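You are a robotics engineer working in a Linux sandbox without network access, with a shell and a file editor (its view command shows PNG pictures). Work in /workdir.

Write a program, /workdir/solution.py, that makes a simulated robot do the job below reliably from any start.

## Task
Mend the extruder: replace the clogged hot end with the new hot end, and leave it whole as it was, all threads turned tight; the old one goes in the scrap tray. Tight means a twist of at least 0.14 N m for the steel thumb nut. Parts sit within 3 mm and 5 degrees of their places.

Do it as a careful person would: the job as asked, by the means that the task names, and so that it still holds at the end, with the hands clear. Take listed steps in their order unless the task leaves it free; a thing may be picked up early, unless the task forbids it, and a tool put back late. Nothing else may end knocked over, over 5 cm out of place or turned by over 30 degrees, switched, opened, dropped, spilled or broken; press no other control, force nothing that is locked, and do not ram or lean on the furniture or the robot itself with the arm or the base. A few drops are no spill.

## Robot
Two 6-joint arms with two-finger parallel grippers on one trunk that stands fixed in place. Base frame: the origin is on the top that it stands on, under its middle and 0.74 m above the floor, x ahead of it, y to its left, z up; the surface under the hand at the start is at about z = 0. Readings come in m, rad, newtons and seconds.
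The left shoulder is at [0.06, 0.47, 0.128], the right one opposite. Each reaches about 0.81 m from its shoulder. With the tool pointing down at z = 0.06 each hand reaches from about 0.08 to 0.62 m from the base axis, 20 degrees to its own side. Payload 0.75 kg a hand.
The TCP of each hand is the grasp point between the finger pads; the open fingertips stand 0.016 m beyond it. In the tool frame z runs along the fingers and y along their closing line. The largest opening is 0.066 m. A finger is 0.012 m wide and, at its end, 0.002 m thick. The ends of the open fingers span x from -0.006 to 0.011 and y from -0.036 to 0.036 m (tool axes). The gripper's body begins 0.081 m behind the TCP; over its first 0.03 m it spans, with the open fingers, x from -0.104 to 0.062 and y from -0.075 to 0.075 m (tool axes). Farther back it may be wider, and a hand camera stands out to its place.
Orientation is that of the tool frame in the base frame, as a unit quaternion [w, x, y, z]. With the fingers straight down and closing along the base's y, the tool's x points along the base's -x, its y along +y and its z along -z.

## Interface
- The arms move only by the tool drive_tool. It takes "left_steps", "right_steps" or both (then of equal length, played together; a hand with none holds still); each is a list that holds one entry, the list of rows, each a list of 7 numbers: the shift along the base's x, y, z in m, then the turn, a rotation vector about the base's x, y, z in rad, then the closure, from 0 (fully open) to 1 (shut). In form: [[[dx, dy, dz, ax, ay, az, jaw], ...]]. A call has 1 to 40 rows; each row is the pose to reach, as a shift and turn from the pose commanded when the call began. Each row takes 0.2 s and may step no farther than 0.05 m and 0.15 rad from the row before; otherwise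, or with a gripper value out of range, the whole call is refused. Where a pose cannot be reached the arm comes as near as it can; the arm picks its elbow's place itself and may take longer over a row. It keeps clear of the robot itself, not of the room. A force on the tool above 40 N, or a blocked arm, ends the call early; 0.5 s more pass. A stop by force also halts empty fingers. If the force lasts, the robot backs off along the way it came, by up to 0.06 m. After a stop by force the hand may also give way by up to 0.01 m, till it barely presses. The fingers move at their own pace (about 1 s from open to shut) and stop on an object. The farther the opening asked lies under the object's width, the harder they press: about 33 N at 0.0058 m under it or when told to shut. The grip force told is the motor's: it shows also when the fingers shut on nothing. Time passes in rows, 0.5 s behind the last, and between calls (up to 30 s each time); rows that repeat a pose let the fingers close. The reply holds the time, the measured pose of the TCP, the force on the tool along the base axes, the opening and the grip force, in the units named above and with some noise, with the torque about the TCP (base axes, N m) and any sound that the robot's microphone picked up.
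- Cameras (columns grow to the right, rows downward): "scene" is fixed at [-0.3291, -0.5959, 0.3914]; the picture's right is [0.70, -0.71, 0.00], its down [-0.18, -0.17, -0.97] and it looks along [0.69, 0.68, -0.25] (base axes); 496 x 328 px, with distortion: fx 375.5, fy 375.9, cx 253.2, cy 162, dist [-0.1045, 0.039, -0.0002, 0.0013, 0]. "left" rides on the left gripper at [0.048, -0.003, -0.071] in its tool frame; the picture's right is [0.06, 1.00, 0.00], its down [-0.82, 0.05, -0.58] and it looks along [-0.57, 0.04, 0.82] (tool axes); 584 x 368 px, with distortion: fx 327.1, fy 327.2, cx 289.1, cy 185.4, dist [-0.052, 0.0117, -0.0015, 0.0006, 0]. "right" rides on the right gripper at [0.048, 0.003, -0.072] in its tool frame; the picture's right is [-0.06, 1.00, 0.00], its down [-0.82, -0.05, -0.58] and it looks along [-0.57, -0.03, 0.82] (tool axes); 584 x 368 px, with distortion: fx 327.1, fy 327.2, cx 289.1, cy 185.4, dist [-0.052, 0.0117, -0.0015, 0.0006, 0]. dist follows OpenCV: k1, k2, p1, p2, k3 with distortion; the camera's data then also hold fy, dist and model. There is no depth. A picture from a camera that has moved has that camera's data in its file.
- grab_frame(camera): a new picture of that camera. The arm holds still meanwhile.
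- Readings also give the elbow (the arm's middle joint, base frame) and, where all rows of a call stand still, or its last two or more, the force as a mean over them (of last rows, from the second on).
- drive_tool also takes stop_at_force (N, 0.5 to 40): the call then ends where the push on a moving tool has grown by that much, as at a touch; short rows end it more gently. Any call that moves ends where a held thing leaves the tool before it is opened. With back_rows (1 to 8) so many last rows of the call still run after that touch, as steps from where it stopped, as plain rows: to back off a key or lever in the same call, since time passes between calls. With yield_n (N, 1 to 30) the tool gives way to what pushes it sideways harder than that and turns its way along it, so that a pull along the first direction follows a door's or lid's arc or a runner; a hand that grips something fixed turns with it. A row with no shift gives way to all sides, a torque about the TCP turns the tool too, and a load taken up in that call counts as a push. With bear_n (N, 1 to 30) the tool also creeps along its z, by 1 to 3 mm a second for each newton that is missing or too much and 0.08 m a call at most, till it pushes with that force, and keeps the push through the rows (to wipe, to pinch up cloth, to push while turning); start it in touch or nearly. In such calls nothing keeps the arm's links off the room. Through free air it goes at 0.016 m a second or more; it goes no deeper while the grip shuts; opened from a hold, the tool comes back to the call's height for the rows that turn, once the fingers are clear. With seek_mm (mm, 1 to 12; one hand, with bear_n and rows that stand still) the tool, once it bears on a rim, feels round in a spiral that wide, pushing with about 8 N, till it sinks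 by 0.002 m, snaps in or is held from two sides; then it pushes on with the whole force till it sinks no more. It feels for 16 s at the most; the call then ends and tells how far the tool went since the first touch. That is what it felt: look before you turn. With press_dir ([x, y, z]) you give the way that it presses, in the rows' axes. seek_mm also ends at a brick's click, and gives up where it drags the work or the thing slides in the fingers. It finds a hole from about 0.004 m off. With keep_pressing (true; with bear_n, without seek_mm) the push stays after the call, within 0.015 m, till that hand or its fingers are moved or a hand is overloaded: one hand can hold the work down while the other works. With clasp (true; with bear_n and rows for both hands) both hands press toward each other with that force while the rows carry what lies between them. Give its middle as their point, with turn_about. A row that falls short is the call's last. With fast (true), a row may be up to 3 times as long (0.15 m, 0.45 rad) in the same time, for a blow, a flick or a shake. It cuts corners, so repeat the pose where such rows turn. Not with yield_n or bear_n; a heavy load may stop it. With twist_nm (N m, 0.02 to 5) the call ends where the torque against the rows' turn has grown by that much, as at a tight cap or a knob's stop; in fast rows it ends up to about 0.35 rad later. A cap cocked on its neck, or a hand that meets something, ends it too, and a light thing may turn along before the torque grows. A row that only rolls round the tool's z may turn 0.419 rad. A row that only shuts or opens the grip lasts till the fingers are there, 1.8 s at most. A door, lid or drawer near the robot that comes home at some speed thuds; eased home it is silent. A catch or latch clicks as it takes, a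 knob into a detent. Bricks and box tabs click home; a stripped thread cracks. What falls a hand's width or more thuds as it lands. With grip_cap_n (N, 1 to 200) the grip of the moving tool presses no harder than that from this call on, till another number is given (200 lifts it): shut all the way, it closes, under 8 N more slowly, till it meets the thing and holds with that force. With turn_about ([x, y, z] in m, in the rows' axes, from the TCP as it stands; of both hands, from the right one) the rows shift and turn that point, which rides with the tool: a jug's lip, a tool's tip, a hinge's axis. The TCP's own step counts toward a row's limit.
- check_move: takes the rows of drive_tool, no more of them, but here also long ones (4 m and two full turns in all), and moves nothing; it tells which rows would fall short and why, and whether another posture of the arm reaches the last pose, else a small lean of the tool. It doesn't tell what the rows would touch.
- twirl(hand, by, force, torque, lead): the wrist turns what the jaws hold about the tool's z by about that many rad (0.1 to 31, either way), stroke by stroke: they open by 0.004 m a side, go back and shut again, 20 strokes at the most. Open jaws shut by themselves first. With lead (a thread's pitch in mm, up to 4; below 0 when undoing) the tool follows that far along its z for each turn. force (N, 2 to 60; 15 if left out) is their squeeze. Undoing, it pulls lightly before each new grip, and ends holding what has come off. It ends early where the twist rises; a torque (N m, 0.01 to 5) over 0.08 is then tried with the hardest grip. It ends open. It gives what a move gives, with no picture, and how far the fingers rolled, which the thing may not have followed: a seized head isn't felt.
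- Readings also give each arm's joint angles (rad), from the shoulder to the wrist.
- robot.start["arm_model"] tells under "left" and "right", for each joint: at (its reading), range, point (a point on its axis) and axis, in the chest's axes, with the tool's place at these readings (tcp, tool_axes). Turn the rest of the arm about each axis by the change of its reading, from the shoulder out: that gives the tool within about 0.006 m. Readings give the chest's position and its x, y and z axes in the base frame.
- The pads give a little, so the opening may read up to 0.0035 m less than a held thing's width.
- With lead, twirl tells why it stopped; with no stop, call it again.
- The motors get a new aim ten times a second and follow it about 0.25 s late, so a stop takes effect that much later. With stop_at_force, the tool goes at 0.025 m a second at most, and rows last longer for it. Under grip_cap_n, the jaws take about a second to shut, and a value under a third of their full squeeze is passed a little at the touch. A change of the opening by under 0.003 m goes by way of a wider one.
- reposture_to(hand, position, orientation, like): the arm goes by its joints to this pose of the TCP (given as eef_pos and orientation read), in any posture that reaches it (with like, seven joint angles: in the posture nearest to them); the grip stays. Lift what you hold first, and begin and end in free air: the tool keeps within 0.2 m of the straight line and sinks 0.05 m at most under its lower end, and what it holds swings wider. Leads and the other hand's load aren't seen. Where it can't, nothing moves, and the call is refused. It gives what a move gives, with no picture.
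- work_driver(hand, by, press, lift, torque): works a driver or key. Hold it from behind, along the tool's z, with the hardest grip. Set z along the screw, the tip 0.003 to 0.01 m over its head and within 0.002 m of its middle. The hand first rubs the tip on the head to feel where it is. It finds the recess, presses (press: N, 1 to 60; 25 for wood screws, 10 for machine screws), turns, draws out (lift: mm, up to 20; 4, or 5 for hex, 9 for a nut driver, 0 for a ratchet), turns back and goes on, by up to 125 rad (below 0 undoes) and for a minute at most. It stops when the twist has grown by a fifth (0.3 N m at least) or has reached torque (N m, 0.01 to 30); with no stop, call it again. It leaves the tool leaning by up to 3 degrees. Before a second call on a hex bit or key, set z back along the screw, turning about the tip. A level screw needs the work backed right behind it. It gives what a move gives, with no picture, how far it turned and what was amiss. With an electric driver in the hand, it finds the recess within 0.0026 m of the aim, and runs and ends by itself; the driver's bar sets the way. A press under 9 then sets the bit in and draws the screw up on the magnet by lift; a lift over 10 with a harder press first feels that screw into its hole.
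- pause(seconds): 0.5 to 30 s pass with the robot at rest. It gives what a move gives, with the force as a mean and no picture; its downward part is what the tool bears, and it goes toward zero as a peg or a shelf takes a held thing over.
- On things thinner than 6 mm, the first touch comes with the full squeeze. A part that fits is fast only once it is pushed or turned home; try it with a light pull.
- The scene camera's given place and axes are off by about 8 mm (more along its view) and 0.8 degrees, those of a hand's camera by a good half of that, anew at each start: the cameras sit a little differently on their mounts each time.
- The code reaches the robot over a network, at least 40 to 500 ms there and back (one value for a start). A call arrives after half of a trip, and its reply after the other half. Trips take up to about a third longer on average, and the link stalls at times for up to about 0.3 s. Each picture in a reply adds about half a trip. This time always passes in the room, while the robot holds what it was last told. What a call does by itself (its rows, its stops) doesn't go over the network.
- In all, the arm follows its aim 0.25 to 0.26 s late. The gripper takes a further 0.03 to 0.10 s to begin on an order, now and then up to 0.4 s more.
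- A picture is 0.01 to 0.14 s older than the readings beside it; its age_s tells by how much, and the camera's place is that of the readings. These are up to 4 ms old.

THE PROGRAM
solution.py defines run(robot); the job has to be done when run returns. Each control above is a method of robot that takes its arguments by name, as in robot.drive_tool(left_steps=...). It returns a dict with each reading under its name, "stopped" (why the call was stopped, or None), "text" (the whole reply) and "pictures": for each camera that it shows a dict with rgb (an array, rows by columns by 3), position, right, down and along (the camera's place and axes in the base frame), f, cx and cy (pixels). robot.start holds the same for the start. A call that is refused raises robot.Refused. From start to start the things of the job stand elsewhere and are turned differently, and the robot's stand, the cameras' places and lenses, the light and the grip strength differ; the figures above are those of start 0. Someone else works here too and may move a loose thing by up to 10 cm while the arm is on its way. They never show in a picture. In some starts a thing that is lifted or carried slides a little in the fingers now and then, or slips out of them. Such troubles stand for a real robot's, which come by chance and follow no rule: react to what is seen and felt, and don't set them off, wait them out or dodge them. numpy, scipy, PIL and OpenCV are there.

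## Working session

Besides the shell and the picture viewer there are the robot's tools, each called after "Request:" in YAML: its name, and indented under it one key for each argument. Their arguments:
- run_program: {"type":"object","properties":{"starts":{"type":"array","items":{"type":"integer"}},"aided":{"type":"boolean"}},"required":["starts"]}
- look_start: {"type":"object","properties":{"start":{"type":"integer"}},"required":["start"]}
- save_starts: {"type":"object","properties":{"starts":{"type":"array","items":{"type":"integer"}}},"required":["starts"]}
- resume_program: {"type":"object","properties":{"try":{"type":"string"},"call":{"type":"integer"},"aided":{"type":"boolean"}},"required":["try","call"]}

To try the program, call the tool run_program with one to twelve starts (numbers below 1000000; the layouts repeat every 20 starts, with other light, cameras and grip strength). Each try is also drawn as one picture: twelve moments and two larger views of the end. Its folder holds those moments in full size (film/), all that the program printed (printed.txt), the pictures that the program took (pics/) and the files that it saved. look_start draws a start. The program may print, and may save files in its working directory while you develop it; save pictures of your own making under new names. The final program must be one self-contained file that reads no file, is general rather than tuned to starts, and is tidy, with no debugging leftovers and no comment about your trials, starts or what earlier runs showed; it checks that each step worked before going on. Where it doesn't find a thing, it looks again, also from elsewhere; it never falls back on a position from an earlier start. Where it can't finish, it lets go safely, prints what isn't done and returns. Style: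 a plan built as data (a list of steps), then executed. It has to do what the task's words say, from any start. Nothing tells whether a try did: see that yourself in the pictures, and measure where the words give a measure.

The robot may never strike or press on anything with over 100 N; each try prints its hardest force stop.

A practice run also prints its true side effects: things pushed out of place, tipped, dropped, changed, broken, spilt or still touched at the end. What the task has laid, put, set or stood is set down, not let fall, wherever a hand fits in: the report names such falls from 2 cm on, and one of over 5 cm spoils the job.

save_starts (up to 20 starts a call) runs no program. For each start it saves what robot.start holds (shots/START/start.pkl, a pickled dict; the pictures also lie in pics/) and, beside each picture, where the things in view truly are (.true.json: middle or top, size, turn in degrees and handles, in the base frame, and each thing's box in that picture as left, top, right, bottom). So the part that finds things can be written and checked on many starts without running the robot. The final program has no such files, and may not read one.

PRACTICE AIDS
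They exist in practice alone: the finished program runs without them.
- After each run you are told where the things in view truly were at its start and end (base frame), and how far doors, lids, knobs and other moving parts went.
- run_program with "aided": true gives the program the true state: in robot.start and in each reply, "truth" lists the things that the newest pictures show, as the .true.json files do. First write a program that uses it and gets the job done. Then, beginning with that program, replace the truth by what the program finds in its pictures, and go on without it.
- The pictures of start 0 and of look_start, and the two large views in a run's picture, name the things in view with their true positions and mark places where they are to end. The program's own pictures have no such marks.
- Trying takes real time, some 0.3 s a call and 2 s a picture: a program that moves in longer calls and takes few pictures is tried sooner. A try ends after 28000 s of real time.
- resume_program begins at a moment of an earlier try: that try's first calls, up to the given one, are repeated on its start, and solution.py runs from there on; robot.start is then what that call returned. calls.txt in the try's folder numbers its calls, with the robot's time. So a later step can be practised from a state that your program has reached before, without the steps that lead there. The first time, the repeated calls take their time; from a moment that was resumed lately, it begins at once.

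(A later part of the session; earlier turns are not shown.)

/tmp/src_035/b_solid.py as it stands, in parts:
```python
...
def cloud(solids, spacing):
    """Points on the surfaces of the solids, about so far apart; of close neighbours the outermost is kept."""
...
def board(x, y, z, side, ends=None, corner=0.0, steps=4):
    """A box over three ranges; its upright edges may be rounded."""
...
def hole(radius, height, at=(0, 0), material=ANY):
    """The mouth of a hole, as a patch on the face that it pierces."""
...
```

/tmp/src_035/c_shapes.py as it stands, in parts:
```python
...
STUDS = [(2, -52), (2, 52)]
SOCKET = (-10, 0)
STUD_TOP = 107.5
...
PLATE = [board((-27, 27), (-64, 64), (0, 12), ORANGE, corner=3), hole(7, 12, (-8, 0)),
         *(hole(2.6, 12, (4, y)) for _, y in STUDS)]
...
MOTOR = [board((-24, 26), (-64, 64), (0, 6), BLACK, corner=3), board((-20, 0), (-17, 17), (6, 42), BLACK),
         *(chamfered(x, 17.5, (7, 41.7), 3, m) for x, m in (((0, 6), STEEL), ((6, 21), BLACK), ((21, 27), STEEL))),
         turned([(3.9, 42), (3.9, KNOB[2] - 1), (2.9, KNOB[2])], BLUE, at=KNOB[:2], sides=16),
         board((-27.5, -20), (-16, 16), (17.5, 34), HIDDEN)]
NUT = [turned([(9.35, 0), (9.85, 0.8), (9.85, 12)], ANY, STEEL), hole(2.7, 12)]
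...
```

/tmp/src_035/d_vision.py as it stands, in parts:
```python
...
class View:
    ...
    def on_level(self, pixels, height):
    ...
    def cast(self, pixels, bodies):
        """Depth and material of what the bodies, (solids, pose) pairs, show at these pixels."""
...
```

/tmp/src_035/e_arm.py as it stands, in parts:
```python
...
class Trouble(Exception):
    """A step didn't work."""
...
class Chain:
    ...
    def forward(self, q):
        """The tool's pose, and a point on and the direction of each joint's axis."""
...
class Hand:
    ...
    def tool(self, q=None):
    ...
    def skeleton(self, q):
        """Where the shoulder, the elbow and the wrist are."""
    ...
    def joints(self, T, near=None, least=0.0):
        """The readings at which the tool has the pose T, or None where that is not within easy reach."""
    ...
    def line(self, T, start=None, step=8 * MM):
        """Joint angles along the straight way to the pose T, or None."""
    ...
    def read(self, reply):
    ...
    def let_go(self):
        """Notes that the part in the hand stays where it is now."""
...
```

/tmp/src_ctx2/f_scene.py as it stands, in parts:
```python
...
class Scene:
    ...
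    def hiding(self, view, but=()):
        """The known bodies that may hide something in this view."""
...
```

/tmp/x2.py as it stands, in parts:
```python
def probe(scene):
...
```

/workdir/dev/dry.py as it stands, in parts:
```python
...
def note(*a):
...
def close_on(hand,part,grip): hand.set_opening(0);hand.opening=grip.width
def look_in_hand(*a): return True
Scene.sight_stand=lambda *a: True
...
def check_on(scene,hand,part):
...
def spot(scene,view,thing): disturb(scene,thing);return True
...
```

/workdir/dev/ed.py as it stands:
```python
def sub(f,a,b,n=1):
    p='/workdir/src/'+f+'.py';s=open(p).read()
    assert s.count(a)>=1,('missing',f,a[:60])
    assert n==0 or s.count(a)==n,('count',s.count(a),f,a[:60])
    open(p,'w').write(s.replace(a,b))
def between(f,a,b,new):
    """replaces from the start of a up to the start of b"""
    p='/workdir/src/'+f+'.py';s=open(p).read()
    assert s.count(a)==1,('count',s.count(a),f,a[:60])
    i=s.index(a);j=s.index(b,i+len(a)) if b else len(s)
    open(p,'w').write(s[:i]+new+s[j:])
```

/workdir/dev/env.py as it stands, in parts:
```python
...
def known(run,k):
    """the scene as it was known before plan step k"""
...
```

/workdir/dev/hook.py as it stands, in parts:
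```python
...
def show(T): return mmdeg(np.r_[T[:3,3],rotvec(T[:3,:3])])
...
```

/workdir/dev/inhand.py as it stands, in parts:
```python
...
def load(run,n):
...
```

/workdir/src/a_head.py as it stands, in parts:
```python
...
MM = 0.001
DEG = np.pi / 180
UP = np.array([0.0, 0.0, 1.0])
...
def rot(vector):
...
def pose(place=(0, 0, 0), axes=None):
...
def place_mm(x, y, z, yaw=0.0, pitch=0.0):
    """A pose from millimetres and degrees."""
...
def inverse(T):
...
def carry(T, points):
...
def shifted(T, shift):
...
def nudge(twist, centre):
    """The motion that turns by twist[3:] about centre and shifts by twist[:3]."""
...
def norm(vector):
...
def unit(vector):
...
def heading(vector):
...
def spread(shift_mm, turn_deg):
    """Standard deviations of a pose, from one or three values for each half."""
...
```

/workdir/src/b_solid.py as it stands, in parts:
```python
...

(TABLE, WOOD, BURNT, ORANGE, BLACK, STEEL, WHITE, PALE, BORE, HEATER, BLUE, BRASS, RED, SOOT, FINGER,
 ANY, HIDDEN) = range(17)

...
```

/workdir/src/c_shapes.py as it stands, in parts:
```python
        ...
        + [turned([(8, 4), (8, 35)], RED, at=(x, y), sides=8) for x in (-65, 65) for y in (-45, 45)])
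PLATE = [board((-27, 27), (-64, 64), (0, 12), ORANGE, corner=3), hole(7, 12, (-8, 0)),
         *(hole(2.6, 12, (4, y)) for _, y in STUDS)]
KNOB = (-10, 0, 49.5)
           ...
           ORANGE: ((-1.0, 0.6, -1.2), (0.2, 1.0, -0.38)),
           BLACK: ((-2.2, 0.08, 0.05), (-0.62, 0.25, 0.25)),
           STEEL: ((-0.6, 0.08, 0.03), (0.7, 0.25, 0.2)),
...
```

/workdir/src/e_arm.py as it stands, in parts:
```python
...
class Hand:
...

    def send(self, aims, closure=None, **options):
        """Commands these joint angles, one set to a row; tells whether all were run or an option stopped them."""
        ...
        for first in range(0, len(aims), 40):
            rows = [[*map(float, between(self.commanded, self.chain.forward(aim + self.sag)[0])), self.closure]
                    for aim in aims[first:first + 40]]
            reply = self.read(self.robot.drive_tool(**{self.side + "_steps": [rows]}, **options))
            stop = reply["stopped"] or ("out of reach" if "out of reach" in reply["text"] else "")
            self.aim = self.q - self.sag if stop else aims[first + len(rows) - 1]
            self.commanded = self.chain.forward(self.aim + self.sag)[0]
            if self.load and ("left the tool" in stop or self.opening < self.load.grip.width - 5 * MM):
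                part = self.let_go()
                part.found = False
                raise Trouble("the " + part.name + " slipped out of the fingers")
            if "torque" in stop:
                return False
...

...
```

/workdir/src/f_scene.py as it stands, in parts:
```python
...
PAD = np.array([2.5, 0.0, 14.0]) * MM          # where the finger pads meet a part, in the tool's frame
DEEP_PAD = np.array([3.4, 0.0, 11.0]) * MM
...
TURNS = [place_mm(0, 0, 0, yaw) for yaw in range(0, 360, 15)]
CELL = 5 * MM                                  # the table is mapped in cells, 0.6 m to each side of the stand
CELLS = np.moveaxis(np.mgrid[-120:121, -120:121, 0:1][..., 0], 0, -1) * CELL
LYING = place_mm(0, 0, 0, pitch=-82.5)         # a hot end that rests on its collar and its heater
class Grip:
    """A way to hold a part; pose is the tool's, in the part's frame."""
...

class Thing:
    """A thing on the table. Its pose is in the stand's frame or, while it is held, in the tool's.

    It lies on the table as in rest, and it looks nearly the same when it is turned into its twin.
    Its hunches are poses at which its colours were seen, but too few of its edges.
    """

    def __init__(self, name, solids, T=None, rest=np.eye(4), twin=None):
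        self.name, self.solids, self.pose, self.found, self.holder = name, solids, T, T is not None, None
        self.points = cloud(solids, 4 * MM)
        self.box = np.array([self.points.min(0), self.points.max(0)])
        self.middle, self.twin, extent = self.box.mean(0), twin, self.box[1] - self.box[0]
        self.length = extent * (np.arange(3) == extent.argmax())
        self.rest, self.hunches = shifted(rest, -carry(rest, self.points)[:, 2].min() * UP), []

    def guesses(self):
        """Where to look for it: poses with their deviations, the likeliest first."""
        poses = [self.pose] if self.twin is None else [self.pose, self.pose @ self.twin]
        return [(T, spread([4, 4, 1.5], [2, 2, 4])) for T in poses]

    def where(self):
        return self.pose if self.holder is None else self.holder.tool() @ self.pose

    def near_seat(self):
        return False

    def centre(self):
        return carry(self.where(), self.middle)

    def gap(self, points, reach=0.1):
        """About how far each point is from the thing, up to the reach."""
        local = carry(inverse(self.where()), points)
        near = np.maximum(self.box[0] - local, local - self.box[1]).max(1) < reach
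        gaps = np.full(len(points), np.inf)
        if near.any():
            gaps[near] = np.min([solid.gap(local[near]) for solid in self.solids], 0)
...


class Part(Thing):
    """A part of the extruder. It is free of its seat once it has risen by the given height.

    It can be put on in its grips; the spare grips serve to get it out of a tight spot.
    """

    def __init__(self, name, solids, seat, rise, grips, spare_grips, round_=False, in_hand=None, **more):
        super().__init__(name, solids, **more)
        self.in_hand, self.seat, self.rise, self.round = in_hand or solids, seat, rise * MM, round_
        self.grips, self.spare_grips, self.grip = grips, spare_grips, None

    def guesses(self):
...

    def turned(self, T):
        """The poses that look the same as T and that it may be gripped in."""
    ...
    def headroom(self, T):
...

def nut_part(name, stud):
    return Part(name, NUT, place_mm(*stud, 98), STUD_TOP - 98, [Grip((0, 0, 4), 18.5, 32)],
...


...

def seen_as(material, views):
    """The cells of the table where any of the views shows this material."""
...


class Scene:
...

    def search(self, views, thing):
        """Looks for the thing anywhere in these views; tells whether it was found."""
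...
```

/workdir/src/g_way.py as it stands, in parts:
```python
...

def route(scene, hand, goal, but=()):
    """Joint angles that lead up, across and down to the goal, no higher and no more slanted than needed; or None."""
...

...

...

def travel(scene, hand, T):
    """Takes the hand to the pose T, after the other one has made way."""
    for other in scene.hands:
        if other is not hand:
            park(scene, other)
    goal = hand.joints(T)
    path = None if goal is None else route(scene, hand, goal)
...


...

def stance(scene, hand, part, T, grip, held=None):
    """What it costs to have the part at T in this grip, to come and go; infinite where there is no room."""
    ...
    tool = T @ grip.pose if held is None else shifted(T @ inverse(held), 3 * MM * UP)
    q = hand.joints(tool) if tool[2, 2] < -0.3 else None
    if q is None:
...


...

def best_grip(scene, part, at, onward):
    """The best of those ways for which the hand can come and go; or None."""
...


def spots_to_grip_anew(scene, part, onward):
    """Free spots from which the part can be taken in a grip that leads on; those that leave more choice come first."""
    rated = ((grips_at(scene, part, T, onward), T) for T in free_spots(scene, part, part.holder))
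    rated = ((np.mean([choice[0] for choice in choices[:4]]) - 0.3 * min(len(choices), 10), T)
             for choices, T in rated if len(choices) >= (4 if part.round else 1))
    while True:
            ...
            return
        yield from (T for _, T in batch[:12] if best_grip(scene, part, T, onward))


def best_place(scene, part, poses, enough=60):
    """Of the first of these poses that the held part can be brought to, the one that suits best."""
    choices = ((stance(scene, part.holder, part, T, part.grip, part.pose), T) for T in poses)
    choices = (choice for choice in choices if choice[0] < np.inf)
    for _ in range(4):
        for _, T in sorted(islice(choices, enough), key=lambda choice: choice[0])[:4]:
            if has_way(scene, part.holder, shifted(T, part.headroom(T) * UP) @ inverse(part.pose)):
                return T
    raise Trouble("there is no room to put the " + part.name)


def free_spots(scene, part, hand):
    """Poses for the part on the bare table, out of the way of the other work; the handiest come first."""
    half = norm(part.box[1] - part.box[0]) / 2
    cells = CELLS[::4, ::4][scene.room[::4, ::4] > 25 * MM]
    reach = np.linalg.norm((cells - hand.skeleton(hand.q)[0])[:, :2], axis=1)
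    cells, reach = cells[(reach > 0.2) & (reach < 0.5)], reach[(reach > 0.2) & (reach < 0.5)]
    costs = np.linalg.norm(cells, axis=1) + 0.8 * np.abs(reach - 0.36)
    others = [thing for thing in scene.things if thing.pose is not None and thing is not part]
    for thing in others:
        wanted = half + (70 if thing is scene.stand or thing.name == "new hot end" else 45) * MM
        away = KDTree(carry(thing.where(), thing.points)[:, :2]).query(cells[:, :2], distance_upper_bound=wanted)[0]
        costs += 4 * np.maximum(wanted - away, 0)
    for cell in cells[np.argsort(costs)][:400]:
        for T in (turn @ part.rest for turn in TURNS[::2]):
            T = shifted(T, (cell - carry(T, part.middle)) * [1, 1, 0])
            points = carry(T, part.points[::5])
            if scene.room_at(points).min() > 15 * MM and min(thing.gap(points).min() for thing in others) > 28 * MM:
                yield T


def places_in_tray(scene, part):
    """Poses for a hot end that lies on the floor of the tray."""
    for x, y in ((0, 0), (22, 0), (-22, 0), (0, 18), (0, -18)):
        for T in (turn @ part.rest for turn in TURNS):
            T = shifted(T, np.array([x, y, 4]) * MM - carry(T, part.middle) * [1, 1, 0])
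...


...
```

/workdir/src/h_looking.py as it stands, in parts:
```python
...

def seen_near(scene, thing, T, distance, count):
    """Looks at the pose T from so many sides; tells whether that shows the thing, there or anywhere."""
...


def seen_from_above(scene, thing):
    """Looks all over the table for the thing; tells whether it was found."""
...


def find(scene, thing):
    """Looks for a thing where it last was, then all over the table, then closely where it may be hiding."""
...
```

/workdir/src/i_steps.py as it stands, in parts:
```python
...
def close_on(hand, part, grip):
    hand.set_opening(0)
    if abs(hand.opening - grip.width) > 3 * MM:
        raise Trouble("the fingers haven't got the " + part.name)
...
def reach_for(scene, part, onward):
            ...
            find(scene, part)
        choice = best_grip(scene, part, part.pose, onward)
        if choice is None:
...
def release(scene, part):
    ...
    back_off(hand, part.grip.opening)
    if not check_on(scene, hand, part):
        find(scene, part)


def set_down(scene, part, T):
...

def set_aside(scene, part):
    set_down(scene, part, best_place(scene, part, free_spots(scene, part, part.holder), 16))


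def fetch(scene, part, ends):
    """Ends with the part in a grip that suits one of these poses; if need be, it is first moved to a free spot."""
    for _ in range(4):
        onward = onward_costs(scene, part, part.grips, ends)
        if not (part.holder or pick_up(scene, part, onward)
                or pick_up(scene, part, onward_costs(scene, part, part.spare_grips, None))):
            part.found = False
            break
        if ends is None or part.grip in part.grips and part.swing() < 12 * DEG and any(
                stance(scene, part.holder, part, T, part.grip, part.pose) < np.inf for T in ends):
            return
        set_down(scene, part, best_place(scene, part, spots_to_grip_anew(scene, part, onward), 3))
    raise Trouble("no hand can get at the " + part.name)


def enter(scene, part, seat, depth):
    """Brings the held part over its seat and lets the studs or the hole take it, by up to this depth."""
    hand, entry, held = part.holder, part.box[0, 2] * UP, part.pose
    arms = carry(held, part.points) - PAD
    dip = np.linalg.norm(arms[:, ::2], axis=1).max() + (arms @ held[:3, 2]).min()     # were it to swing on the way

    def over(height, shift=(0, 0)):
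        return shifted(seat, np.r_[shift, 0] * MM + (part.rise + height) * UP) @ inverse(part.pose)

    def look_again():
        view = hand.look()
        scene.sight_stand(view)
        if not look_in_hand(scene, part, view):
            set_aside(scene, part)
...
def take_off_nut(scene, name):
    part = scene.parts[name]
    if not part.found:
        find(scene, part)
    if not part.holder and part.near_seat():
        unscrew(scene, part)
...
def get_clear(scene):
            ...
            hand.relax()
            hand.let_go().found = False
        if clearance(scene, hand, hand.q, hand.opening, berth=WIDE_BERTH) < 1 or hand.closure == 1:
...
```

```bash
cd /workdir && OMP_NUM_THREADS=1 python - <<'E'
exec(open('dev/env.py').read())
import re
sc=known('036_start67',9);h=sc.hands[0];D=pickle.load(open('runs/039_start67/probe.pkl','rb'));B=[]
for path,c,t in D:
    m=re.search(r"\(row (\d+): the arm would meet the robot's body",t)
    if m and int(m.group(1))>3:
        k=int(m.group(1))-2;B.append(((path[k]+path[k-1])/2,c))
print(len(B),len(D))
foot=sc.own[1];rows=[]
for q,c in B:
    T=h.chain.forward(q)[0];T[:3,3]-=h.chain.points[0]*[1,1,0]   # as read, foot frame
    pts,_=gripper_points(round(66*(1-c)));P=carry(h.tool(q),pts);g=foot.gap(P);i=g.argmin()
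    rows.append(np.r_[np.degrees(heading(T[:3,3])),norm(T[:2,3])/MM,T[2,3]/MM,c,g[i]/MM,pts[i]/MM,T[:3,2]@unit(T[:3,3]*[1,1,0]),T[:3,0]@unit(T[:3,3]*[1,1,0]),q[2]])
rows=np.array(rows);rows=rows[np.argsort(rows[:,0])]
print('az r z closure gap pt(3) zrad xrad q2')
for r in rows[::2]: print(r.round(2))
pickle.dump(B,open('/tmp/B.pkl','wb'))
E
```

```text
115 130
az r z closure gap pt(3) zrad xrad q2
[-19.94 157.98  32.33   0.    -6.71  64.   -11.   -96.     0.29  -0.94   2.88]
[-17.86 172.92  36.54   0.    15.88  11.93  42.44  -2.23  -0.1   -0.11   2.58]
[ -14.92  217.83   22.28    0.68   30.88  -27.    -76.   -115.      0.32    0.23    2.75]
[-12.36 192.94  25.76   0.    10.32  27.   -63.   -40.     0.4   -0.73   2.88]
[ -8.49 173.04  33.56   0.68  22.28  15.97  28.93 -22.37   0.12  -0.68   2.72]
[ -7.76 143.17  17.93   0.     6.63  15.46 -48.92 -19.85  -0.09  -0.95   2.71]
[ -2.11 158.15  33.18   0.     8.96  10.42  39.07   5.33  -0.06  -0.71   2.64]
[ -0.05 138.23  22.97   0.68  -0.91  64.    -2.2  -73.5   -0.02  -0.99   2.76]
[  1.05 163.08  32.88   0.68   8.02  64.   -11.   -96.     0.17  -0.88   2.78]
[  2.69 173.15  26.63   0.    18.2   16.98 -53.68 -27.41   0.16  -0.83   2.77]
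[  3.46 163.09  34.25   0.     6.67  10.42 -39.07   5.33  -0.09  -0.48   2.63]
[   5.44  148.02   32.92    0.68  -12.48 -114.    -23.    -94.     -0.16    0.86    2.64]
[  7.46 168.14  20.63   0.     2.33  14.45 -48.06 -14.82  -0.    -0.5    2.68]
[  9.65 188.    18.71   0.    11.78  17.99 -55.93 -32.45   0.2   -0.55   2.76]
[ 13.77 158.27  21.     0.68  16.96  14.96 -26.68 -17.34  -0.18  -0.53   2.61]
[ 18.27 153.36  33.25   0.68  -1.61  64.    11.   -96.     0.17  -0.97   2.81]
[ 21.16 138.38  29.41   0.   -11.2   64.   -11.   -96.     0.12  -0.98   2.83]
[ 27.33 183.29  20.28   0.    24.28  64.    11.   -96.     0.23  -0.96   2.78]
[ 29.4  158.42  23.07   0.68  18.37  14.45 -25.56 -14.82  -0.33  -0.49   2.52]
[ 30.05 123.37  31.11   0.68  -5.87   8.4  -10.43  15.4   -0.1   -0.98   2.72]
[  30.31  192.45   20.7     0.68   17.27 -114.     23.    -94.      0.23    0.59    2.68]
[  31.8   192.59   35.01    0.      5.04   27.    -76.   -115.      0.4    -0.66    2.81]
[ 34.08 123.57  33.65   0.    -4.42   8.4  -34.16  15.4   -0.36  -0.92   2.6 ]
[  35.74  208.36   30.75    0.68   19.7    27.    -76.   -115.      0.41   -0.51    2.83]
[ 40.17 158.39  34.13   0.     9.32   9.41 -36.82  10.36  -0.21  -0.73   2.56]
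[ 41.58 178.56  22.53   0.68  25.73 -18.69  33.43 -32.45  -0.02   0.46   2.63]
[ 42.7  168.4   29.78   0.    10.04  11.93 -42.44  -2.23  -0.08  -0.31   2.62]
[ 45.23 123.48  21.73   0.    -7.65  10.42  33.94   5.33  -0.2   -0.97   2.7 ]
[  48.23  188.53   34.61    0.      8.26   27.    -76.   -115.      0.34   -0.65    2.83]
[  50.53  128.17   38.07    0.    -37.92 -114.    -23.    -94.      0.02    0.99    2.7 ]
[ 52.34 158.32  21.51   0.68  16.24 -11.2  -27.81 -19.85  -0.19   0.34   2.59]
[ 54.93 178.57  28.98   0.    11.8   16.98 -53.68 -27.41   0.1   -0.6    2.68]
[ 56.4  138.91  30.1    0.     3.52  64.   -11.   -66.    -0.08  -0.96   2.71]
[ 57.09 168.38  20.37   0.     0.9   14.96  49.18 -17.34   0.05  -0.44   2.69]
[ 59.8  163.73  26.13   0.68  17.4   14.96 -26.68 -17.34  -0.1   -0.62   2.63]
[ 63.25 168.85  23.82   0.     5.77  14.96  49.18 -17.34   0.07  -0.61   2.72]
[  65.31  183.4    23.97    0.68    4.55   27.    -76.   -115.      0.34   -0.7     2.84]
[  67.59  163.9    33.63    0.68    4.07   27.     76.   -115.      0.06   -0.42    2.71]
[ 68.37 223.01  26.23   0.68   6.8   20.65 -76.   -81.     0.59  -0.37   2.89]
[  72.15  183.87   23.12    0.68    8.86  -27.    -76.   -115.      0.19    0.51    2.76]
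[  74.17  198.51   32.87    0.68    4.67   27.    -76.   -115.      0.41   -0.49    2.84]
[  75.73  168.92   31.09    0.68   -4.24  -27.    -76.   -115.      0.16    0.44    2.77]
[  80.3   174.09   38.87    0.68   -1.9    27.    -76.   -115.      0.18   -0.26    2.75]
[ 82.99 144.26  21.53   0.    -9.55  -1.5   34.57  15.4   -0.37  -0.31   2.55]
[ 84.33 139.28  28.23   0.    -6.92   8.9  -35.69  12.88  -0.25  -0.7    2.62]
[ 86.15 119.1   32.04   0.     2.92   8.4   34.16  15.4   -0.43  -0.84   2.57]
[ 87.28 188.88  28.49   0.     7.23 -27.   -76.   -98.     0.22   0.58   2.75]
[ 88.71 159.41  34.53   0.     4.7    9.91  37.94   7.85  -0.16  -0.57   2.61]
[ 91.64 168.91  25.57   0.    -1.33  27.   -76.   -81.     0.05  -0.11   2.69]
[ 92.46 154.24  30.05   0.    -1.83  -2.4  -35.69  12.88  -0.24   0.09   2.58]
[  94.49  209.06   29.31    0.      5.47  -27.    -76.   -115.      0.38    0.4     2.8 ]
[ 96.98 173.98  25.09   0.68   5.04 -27.   -76.   -81.     0.11   0.67   2.69]
[ 98.92 129.09  19.72   0.     8.48   8.4   34.16  15.4   -0.28  -0.93   2.53]
[102.49 154.08  18.24   0.68 -21.32  27.    76.   -89.5    0.08  -0.84   2.76]
[104.84 139.46  33.1    0.     0.68  -1.5  -34.16  15.4   -0.46  -0.69   2.5 ]
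[105.62 174.58  30.57   0.68  -0.06  27.    76.   -81.     0.2   -0.74   2.78]
[107.15 169.62  30.82   0.     9.67  27.    63.   -40.     0.01  -0.69   2.66]
[ 109.15  144.43   38.35    0.    -32.18 -114.    -23.    -94.     -0.02    0.93    2.72]
```

```bash
cd /workdir && OMP_NUM_THREADS=1 python - <<'E'
exec(open('dev/env.py').read())
from scipy.optimize import least_squares
sc=known('036_start67',9);h=sc.hands[0];B=pickle.load(open('/tmp/B.pkl','rb'))
Ts=[]
for q,c in B:
    T=h.chain.forward(q)[0];T[:3,3]-=h.chain.points[0]*[1,1,0];Ts.append(T)
Ts=np.array(Ts);C=np.array([c for q,c in B])
def gaps(p,n):
    G=[]
    for k in range(n):
        x,z,R,z0,z1=p[5*k:5*k+5]
        P=(Ts[:,:3,3]/MM+Ts[:,:3,2]*z+Ts[:,:3,0]*x)
        G.append(np.hypot(np.hypot(P[:,0],P[:,1]),P[:,2]-np.clip(P[:,2],z0,max(z0,z1)))-R)
    return np.array(G)
rng=np.random.default_rng(0)
for n in(1,2,3):
    best=None
    for t in range(25):
        p=np.concatenate([[0,rng.uniform(-150,10),rng.uniform(130,180),rng.uniform(-20,30),rng.uniform(20,150)] for k in range(n)])
        r=least_squares(lambda p:gaps(p,n).min(0),p,loss='soft_l1',f_scale=2)
        if best is None or r.cost<best.cost: best=r
    g=gaps(best.x,n);print(n,best.x.reshape(-1,5).round(),np.percentile(g.min(0),[0,10,25,50,75,90,100]).round(1),np.bincount(g.argmin(0)),[g.min(0)[C==c].mean().round(1) for c in(0,.68)])
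E
```

```text
1 [[  -8.  -78.  318. -168. -168.]] [-29.3 -12.3  -6.3   0.2   4.9   7.9  13.8] [115] [np.float64(-1.6), np.float64(-1.0)]
2 [[ -11.  -66.  146.   28.   27.]
 [  -6.  -74.  363. -224. -224.]] [-31.1 -12.3  -5.4   0.7   3.8   7.5  13.9] [  0 115] [np.float64(-1.6), np.float64(-1.2)]
3 [[  -3.  -65.  420. -296. -296.]
 [ -20. -102.  117.   16.  129.]
 [  34.  -69.   86.    9.   93.]] [-31.5 -11.8  -5.7   0.5   3.8   6.9  14.2] [115] [np.float64(-1.3), np.float64(-1.0)]
```

```bash
cd /workdir && python - <<'E'
import sys;sys.path.insert(0,'dev')
from ed import *
# --- the arm's own guard
sub('e_arm','''            rows = [[*map(float, between(self.commanded, self.chain.forward(aim + self.sag)[0])), self.closure]
                    for aim in aims[first:first + 40]]
            reply = self.read(self.robot.drive_tool(**{self.side + "_steps": [rows]}, **options))
            stop = reply["stopped"] or ("out of reach" if "out of reach" in reply["text"] else "")
            self.aim = self.q - self.sag if stop else aims[first + len(rows) - 1]
''','''            reply = self.read(self.robot.drive_tool(**self.rows(aims[first:first + 40]), **options))
            stop = reply["stopped"] or ("out of reach" if "out of reach" in reply["text"] else "")
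            self.aim = self.q - self.sag if stop else aims[first:first + 40][-1]
''')
sub('e_arm','''    def send(self, aims, closure=None, **options):''','''    def rows(self, aims):
        return {self.side + "_steps": [[[*map(float, between(self.commanded, self.chain.forward(aim + self.sag)[0])), self.closure]
                                        for aim in aims]]}

    def rehearse(self, aims):
        """Whether the arm, which keeps clear of the robot by itself, would get to the last of these joint angles."""
        aims = aims[::-1 - len(aims) // 40][::-1]
        return " %d (" % len(aims) not in self.robot.check_move(**self.rows(aims))["text"]

    def send(self, aims, closure=None, **options):''')
sub('e_arm','''            if self.load and ("left the tool" in stop or self.opening < self.load.grip.width - 5 * MM):
                part = self.let_go()
                part.found = False
                raise Trouble("the " + part.name + " slipped out of the fingers")
''','''            if self.load and ("left the tool" in stop or self.opening < self.load.grip.width - 6 * MM):
                part = self.let_go()
                part.lose()
                raise Trouble("the " + part.name + " slipped out of the fingers")
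''')
sub('g_way','''def travel(scene, hand, T):
    """Takes the hand to the pose T, after the other one has made way."""
    for other in scene.hands:
        if other is not hand:
            park(scene, other)
    goal''','''def make_way(scene, hand):
    for other in scene.hands:
        if other is not hand:
            park(scene, other)


def permitted(scene, hand, near, T):
    """Whether the robot lets the hand go to the pose near and from there to T, with a little to spare."""
    make_way(scene, hand)
    path = route(scene, hand, hand.joints(near))
    inward = unit(hand.skeleton(hand.q)[0] * [1, 1, 0] - T[:3, 3])
    last = path and hand.joints(shifted(T, 3 * MM * inward), path[-1], -0.03)
    return last is not None and hand.rehearse(path + [last])


def travel(scene, hand, T):
    """Takes the hand to the pose T, after the other one has made way."""
    make_way(scene, hand)
    goal''')
between('g_way','def best_grip(scene, part, at, onward):','def spots_to_grip_anew(','''def open_grips(scene, part, at, onward):
    """Those of the best ways for which the hand can come and go, without their costs."""
    tried = []
    for _, hand, T, grip in grips_at(scene, part, at, onward):
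        tried.append(hand)
        if (tried.count(hand) <= 10 and has_way(scene, hand, T @ grip.pose @ BACK)
                and has_way_out(scene, hand, part, T, grip)):
            yield hand, T, grip


def best_grip(scene, part, onward):
    for hand, T, grip in open_grips(scene, part, part.pose, onward):
        if permitted(scene, hand, T @ grip.pose @ BACK, T @ grip.pose):
            return hand, T, grip
    return None


''')
sub('g_way','if best_grip(scene, part, T, onward))','if any(open_grips(scene, part, T, onward)))')
sub('i_steps','best_grip(scene, part, part.pose, onward)','best_grip(scene, part, onward)')
between('g_way','def best_place(scene, part, poses, enough=60):','def places_in_tray(','''def best_place(scene, part, poses, enough=60):
    """Of the first of these poses that the held part can be brought to, the one that suits best."""
    hand = part.holder
    choices = ((stance(scene, hand, part, T, part.grip, part.pose), T) for T in poses)
    choices = (choice for choice in choices if choice[0] < np.inf)
    for _ in range(4):
        for _, T in sorted(islice(choices, enough), key=lambda choice: choice[0])[:4]:
            tool = T @ inverse(part.pose)
            above = shifted(tool, part.headroom(T) * UP)
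            if has_way(scene, hand, above) and permitted(scene, hand, above, tool):
                return T
    raise Trouble("there is no room to put the " + part.name)


def free_spots(scene, part, hand, rest):
    """Poses for the part in this rest on the bare table, out of the way of the other work; the handiest come first."""
    half = norm(part.box[1] - part.box[0]) / 2
    cells = CELLS[::4, ::4][scene.room[::4, ::4] > 25 * MM]
    reach = np.linalg.norm((cells - hand.skeleton(hand.q)[0])[:, :2], axis=1)
    cells, reach = cells[(reach > 0.2) & (reach < 0.5)], reach[(reach > 0.2) & (reach < 0.5)]
    costs = np.linalg.norm(cells, axis=1) + 0.8 * np.abs(reach - 0.36)
    others = [thing for thing in scene.things if thing.pose is not None and thing is not part]
    for thing in others:
        wanted = half + (70 if thing is scene.stand or thing.name == "new hot end" else 45) * MM
        away = KDTree(carry(thing.where(), thing.points)[:, :2]).query(cells[:, :2], distance_upper_bound=wanted)[0]
        costs += 4 * np.maximum(wanted - away, 0)
    for cell in cells[np.argsort(costs)][:400]:
        for T in (turn @ part.on_table(rest) for turn in TURNS[::2]):
            T = shifted(T, (cell - carry(T, part.middle)) * [1, 1, 0])
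            points = carry(T, part.points[::5])
            if scene.room_at(points).min() > 15 * MM and min(thing.gap(points).min() for thing in others) > 28 * MM:
                yield T


''')
sub('g_way','for T in free_spots(scene, part, part.holder))','for T in free_spots(scene, part, part.holder, part.rests[0]))')
sub('g_way','''        for T in (turn @ part.rest for turn in TURNS):''','''        for T in (turn @ part.on_table(part.rests[0]) for turn in TURNS):''')
sub('g_way','''    q = hand.joints(tool) if tool[2, 2] < -0.3 else None''','''    q = hand.joints(tool) if points_down(tool) else None''')
sub('g_way','''def stance(''','''def points_down(tool):
    return tool[2, 2] < -0.3


def stance(''')

# --- things and their attitudes
between('f_scene','class Thing:','    def where(self):','''class Thing:
    """A thing on the table. Its pose is in the stand's frame or, while it is held, in the tool's.

    It belongs on the table in the first of its rests; the others are steps toward that, should it tumble.
    It looks nearly the same when it is turned into its twin.
    Its hunches are poses at which its colours were seen, but too few of its edges.
    """

    def __init__(self, name, solids, T=None, rests=(np.eye(4),), twin=None):
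        self.name, self.solids, self.pose, self.found, self.holder = name, solids, T, T is not None, None
        self.rests, self.twin, self.fallen, self.hunches = rests, twin, False, []
        self.points = cloud(solids, 4 * MM)
        self.box = np.array([self.points.min(0), self.points.max(0)])
        self.middle, extent = self.box.mean(0), self.box[1] - self.box[0]
        self.length = extent * (np.arange(3) == extent.argmax())
        self.size = np.sqrt(np.prod(np.sort(extent)[1:]))

    def lose(self):
        """Notes that it may be anywhere, and lie any way up."""
        self.found, self.fallen = False, True

    def on_table(self, T):
        return shifted(T, -carry(T, self.points)[:, 2].min() * UP)

    def attitudes(self):
        """The ways in which it may lie on the table."""
        tilted = [*self.rests[1:], *TILTS] if self.fallen else []
        return [turn @ T for T in map(self.on_table, [self.rests[0], *tilted]) for turn in TURNS]

    def guesses(self):
        """Where to look for it: poses with their deviations, the likeliest first."""
        poses = [self.pose] if self.twin is None else [self.pose, self.pose @ self.twin]
        return [(T, spread([4, 4, 1.5], [2, 2, 4])) for T in poses]

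''')
sub('f_scene','''CELL = 5 * MM ''','''TILTS = [pose(axes=rot(angle * DEG * axis)) for axis in np.eye(3)[:2] for angle in range(20, 360, 20)]
CELL = 5 * MM ''')
between('f_scene','    def search(self, views, thing):',None,'''    def candidates(self, view, thing):
        """Poses, each with a score, at which the thing would explain a patch of this view that nothing else explains."""
        materials = np.unique(np.hstack([solid.material for solid in thing.solids]))
        anchors = [thing.middle + part * thing.length for part in ((0, 0.2, -0.2) if thing.length[2] else (0,))]
        others = self.bodies(view, [thing])
        for pixels, under in self.strangers(view, [thing]):
            middle = pixels.mean(0)
            away = norm(view.on_level(middle, under + thing.middle[2]) - view.pose[:3, 3])
            colours = view.suits[materials[materials < ANY]][:, pixels[:, 1], pixels[:, 0]].max(0).mean()
            if away > 0.5 or colours < 0.3 or not 0.4 < 2 * np.sqrt(len(pixels)) * away / view.f / thing.size < 1.6:
                continue
            tried, levels = [], [under, 0.0] if thing.fallen and under > 10 * MM else [under]
            for T, anchor, level in product(thing.attitudes(), anchors, levels):
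                centre = carry(T, anchor)
                T = shifted(T, view.on_level(middle, level + centre[2]) - centre)
                alike, shown = self.likeness(view, thing, T, others)
                if thing.fallen:
                    shown *= np.isfinite(view.cast(pixels[::1 + len(pixels) // 100], [(thing.solids, T)])[0]).mean()
                tried.append((alike * np.sqrt(shown) - 0.4 * away, view, T))
            yield from sorted(tried, key=lambda guess: -guess[0])[:8 if thing.fallen else 2]

    def sightings(self, views, thing):
        """The poses, the likeliest first, at which these views show the thing's edges."""
        guesses = [guess for view in views for guess in self.candidates(view, thing) if guess[0] > 0.25]
        shift = thing.size * 80 + 3
        deviation = spread([shift, shift, 8], 9) if thing.fallen else spread([shift, shift, 3], [3, 3, 9])
        for score, view, T in sorted(guesses, key=lambda guess: -guess[0])[:8]:
            #DEV note('guess', thing.name, view.n, round(score, 2), show(T))
            count, T = self.match(view, thing, T, deviation)
            if count:
                yield view, T
            elif score > 0.4 and all(norm((T - other)[:3, 3]) > 40 * MM for other in thing.hunches):
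                thing.hunches.append(T)

    def search(self, views, thing):
        """Looks for the thing anywhere in these views; tells whether it was found."""
        for view, T in self.sightings(views, thing):
            thing.pose, thing.found, thing.hunches = T, True, []
            if thing.twin is not None:
                self.locate(view, thing)
            return True
        return False

    def tell_attitude(self, views, thing):
        """Gives a fallen thing the pose that all these views bear out best."""
        def rated(T):
            counts = []
            for view in views:
                count, shown = self.match(view, thing, T, spread(3, 3))
                counts.append(count)
                T = shown if count else T
            #DEV note('attitude', counts, show(T), T[2, :3].round(2))
            return sum(counts) * (carry(T, thing.points)[:, 2].min() > -6 * MM), T

        poses = [thing.pose] + [T for view in views for _, T in self.sightings([view], thing)]
        distinct = [T for i, T in enumerate(poses) if all(norm(between(T, P) / spread(6, 8)) > 1 for P in poses[:i])]
        best = max(map(rated, distinct), key=lambda choice: choice[0])
        flipped = [best[1] @ nudge(np.r_[np.zeros(3), np.pi * axis], thing.middle) for axis in np.eye(3)]
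        count, T = max([best, *map(rated, flipped)], key=lambda choice: choice[0])
        if count:
            thing.pose, thing.fallen, thing.hunches = T, False, []
''')
sub('f_scene','''    It can be put on in its grips; the spare grips serve to get it out of a tight spot.
    """

    def __init__(self, name, solids, seat, rise, grips, spare_grips, round_=False, in_hand=None, **more):
        super().__init__(name, solids, **more)
        self.in_hand, self.seat, self.rise, self.round = in_hand or solids, seat, rise * MM, round_
        self.grips, self.spare_grips, self.grip = grips, spare_grips, None
''','''    It can be put on in its grips; the spare grips serve to get it out of a tight spot,
    and the side grips to turn it upright.
    """

    def __init__(self, name, solids, seat, rise, grips, spare_grips, side_grips, round_=False, in_hand=None, **more):
        super().__init__(name, solids, **more)
        self.in_hand, self.seat, self.rise, self.round = in_hand or solids, seat, rise * MM, round_
        self.grips, self.spare_grips, self.side_grips, self.grip = grips, spare_grips, side_grips, None

    def tumbled(self):
        return bool(self.side_grips) and self.where()[2, 2] < np.cos(25 * DEG)
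''')
between('f_scene','def nut_part(name, stud):','def seen_as(','''def all_round(point, width, opening, yaw, cost=0.0):
    """Grips from every side, all of which close along the same line."""
    return [Grip(point, width, opening, yaw, tilt, roll, cost=cost) for tilt in range(0, 360, 10) for roll in (0, 180)]


def nut_part(name, stud):
    return Part(name, NUT, place_mm(*stud, 98), STUD_TOP - 98, [Grip((0, 0, 4), 18.5, 32)],
                leaning((0, 0, 7), 18.5, 30, [0]), all_round((0, 0, 7), 18.5, 30, 0), True)


def motor_part(name):
    sides = (all_round((8, 0, 27), 34, 48, 0) + all_round((-11, 0, 33), 34, 48, 0, 1.0)
             + all_round((2, 0, 27), 50, 66, 90, 1.0))
    return Part(name, MOTOR, place_mm(0, 0, 92), STUD_TOP - 92, [Grip((10, 0, 27), 34, 50, yaw) for yaw in (0, 180)],
                leaning((10, 0, 31), 34, 48, (0, 180)), sides, twin=place_mm(2, 0, 0, 180),
                rests=[place_mm(0, 0, 0, pitch=pitch) for pitch in (0, 88.5, -84, 168)])


def plate_part(name):
    sides = [grip for y in (0, -25, 25) for grip in all_round((0, y, 6), 53.5, 66, 90, abs(y) / 20)]
    return Part(name, PLATE, place_mm(-2, 0, 80), STUD_TOP - 80, [Grip((0, 0, 5), 53.5, 66, yaw) for yaw in (90, 270)],
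                [grip for y in (0, -35, 35) for grip in leaning((0, y, 7.5), 53.5, 66, (90, 270))], sides,
                twin=place_mm(0, 0, 0, 180), rests=[pose(axes=rot([roll * DEG, 0, 0])) for roll in (0, 90, -90)])


def hot_end_part(name, solids, in_hand=None):
    grips = [Grip((0, 0, 14.5), 11, 21, yaw, tilt, pad=DEEP_PAD, cost=abs(tilt - 60) / 10)
             for yaw in (0, 7.5) for tilt in (65, 57, 49)]
    spare = [Grip((0, 0, z), width, width + 11, yaw, tilt, roll, (PAD + DEEP_PAD) / 2, cost + abs(tilt - 83) / 40)
             for z, width, cost in ((-12, 17, 0), (12.5, 11, 0.7), (-43, 14.5, 1.0))
             for yaw in (0, 7.5) for tilt in (83, 63, 103) for roll in (0, 180)]
    return Part(name, solids, place_mm(*SOCKET, 80), 59.5, grips, spare, [], True, in_hand, rests=[LYING])


''')
sub('g_way','(4 if part.round else 1)','(6 if part.round else 1)')
sub('g_way','- 0.3 * min(len(choices), 10), T)','- 0.15 * min(len(choices), 20), T)')
sub('b_solid','''(TABLE, WOOD, BURNT, ORANGE, BLACK, STEEL, WHITE, PALE, BORE, HEATER, BLUE, BRASS, RED, SOOT, FINGER,
 ANY, HIDDEN) = range(17)''','''(TABLE, WOOD, BURNT, ORANGE, POCKET, BLACK, STEEL, WHITE, PALE, BORE, HEATER, BLUE, BRASS, RED, SOOT, FINGER,
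 ANY, HIDDEN) = range(18)''')
sub('c_shapes','''PLATE = [board((-27, 27), (-64, 64), (0, 12), ORANGE, corner=3), hole(7, 12, (-8, 0)),
         *(hole(2.6, 12, (4, y)) for _, y in STUDS)]''','''PLATE = [board((-27, 27), (-64, 64), (0, 12), ORANGE, corner=3), hole(7, 12, (-8, 0)), hole(15, 0, (-8, 0), POCKET),
         *(hole(2.6, z, (4, y)) for _, y in STUDS for z in (0, 12))]''')
sub('c_shapes','''           BLACK: (''','''           POCKET: ((-1.3, 0.6, -1.2), (0.2, 1.1, -0.38)),
           BLACK: (''')

# --- looking
between('h_looking','def seen_near(scene, thing, T, distance, count):','def seen_from_above(','''def close_views(scene, thing, distance, count):
    for view in watch(scene, carry(thing.pose, thing.points[::1 + len(thing.points) // 60]), distance, count, [thing]):
        scene.sight_stand(view)
        yield view


def seen_near(scene, thing, T, distance, count):
    """Looks at the pose T from so many sides; tells whether that shows the thing, there or anywhere."""
    thing.pose = T
    return any(spot(scene, view, thing) for view in close_views(scene, thing, distance, count))


''')
between('h_looking','def find(scene, thing):','def look_in_hand(','''def seen_anywhere(scene, thing):
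    """Looks for a thing where it last was, then all over the table, then closely where it may be hiding."""
    last = thing.pose
    if last is not None and (seen_near(scene, thing, last, 0.24, 2) or seen_from_above(scene, thing)):
        return True
    if any(seen_near(scene, thing, T, 0.19, 3) for T in thing.hunches[:4]):
        return True
    thing.pose, thing.hunches = last, []
    return any(scene.search([view], thing) for patch in scene.blind_spots()[:12]
               for view in watch(scene, patch + 10 * MM * UP, 0.24, 2, [thing]))


def find(scene, thing):
    thing.found = False
    if not seen_anywhere(scene, thing):
        thing.lose()
        raise Trouble("the " + thing.name + " is not in sight")
    if thing.fallen:
        scene.tell_attitude(list(close_views(scene, thing, 0.2, 3)), thing)


''')

# --- steps
sub('i_steps','''    if not check_on(scene, hand, part):
        find(scene, part)
''','''    if not check_on(scene, hand, part):
        part.lose()
        find(scene, part)
''')
sub('i_steps','hand.let_go().found = False','hand.let_go().lose()')
sub('i_steps','if abs(hand.opening - grip.width) > 3 * MM:','if abs(hand.opening - grip.width) > max(3 * MM, 0.09 * grip.width):')
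between('i_steps','def set_aside(scene, part):','def fetch(','''def set_aside(scene, part):
    """Sets the held part down on a free spot, as nearly upright as the grip allows."""
    rests = [rest for rest in part.rests if points_down(rest @ inverse(part.pose))]
    spots = (T for rest in rests for T in islice(free_spots(scene, part, part.holder, rest), 1200 // len(rests)))
    set_down(scene, part, best_place(scene, part, spots, 16))


def turning_costs(scene, part, rest):
    """For each hand and side grip in which the part can be taken, what it costs to set it down in this rest."""
    grips = [grip for grip in part.side_grips if points_down(rest @ grip.pose)
             and any(points_down(T @ grip.pose) for T in part.turned(part.pose)) and clears(part, grip)]
    choices = {(hand, grip) for _, hand, _, grip in grips_at(scene, part, part.pose, onward_costs(scene, part, grips, None))}
    spots = {hand: list(islice(free_spots(scene, part, hand, rest), 48)) for hand in scene.hands}
    return {(hand, grip): min((stance(scene, hand, part, T, grip) for T in spots[hand]), default=np.inf)
            for hand, grip in product(scene.hands, grips) if (hand, grip) in choices}


def stand_up(scene, part):
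    """Finds the part if it is lost, and turns it upright if it has tumbled; that may take several grips."""
    for _ in range(6):
        if not part.found:
            find(scene, part)
        if not (part.grip in part.side_grips if part.holder else part.tumbled()):
            return
        if not (part.holder or any(pick_up(scene, part, turning_costs(scene, part, rest)) for rest in part.rests)):
            part.lose()
            break
        set_aside(scene, part)
    raise Trouble("the " + part.name + " cannot be turned upright")


''')
sub('i_steps','''    part = scene.parts[name]
    if not part.found:
        find(scene, part)
''','''    part = scene.parts[name]
    stand_up(scene, part)
''',5)
sub('g_way','''def route(''','''def clears(part, grip):
    """Whether the open fingers can come to this grip without meeting the part itself."""
    points = carry(grip.pose, gripper_points(round(grip.opening / MM))[0])
    points = np.vstack([points - back * grip.pose[:3, 2] for back in (0, 15 * MM, 30 * MM)])
    return min(solid.gap(points).min() for solid in part.solids) > 2 * MM


def route(''')
E
grep -n "\.rest\b" src/*.py dev/dry.py dev/t_find.py; python build.py dev
```

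```text
2239 lines
```

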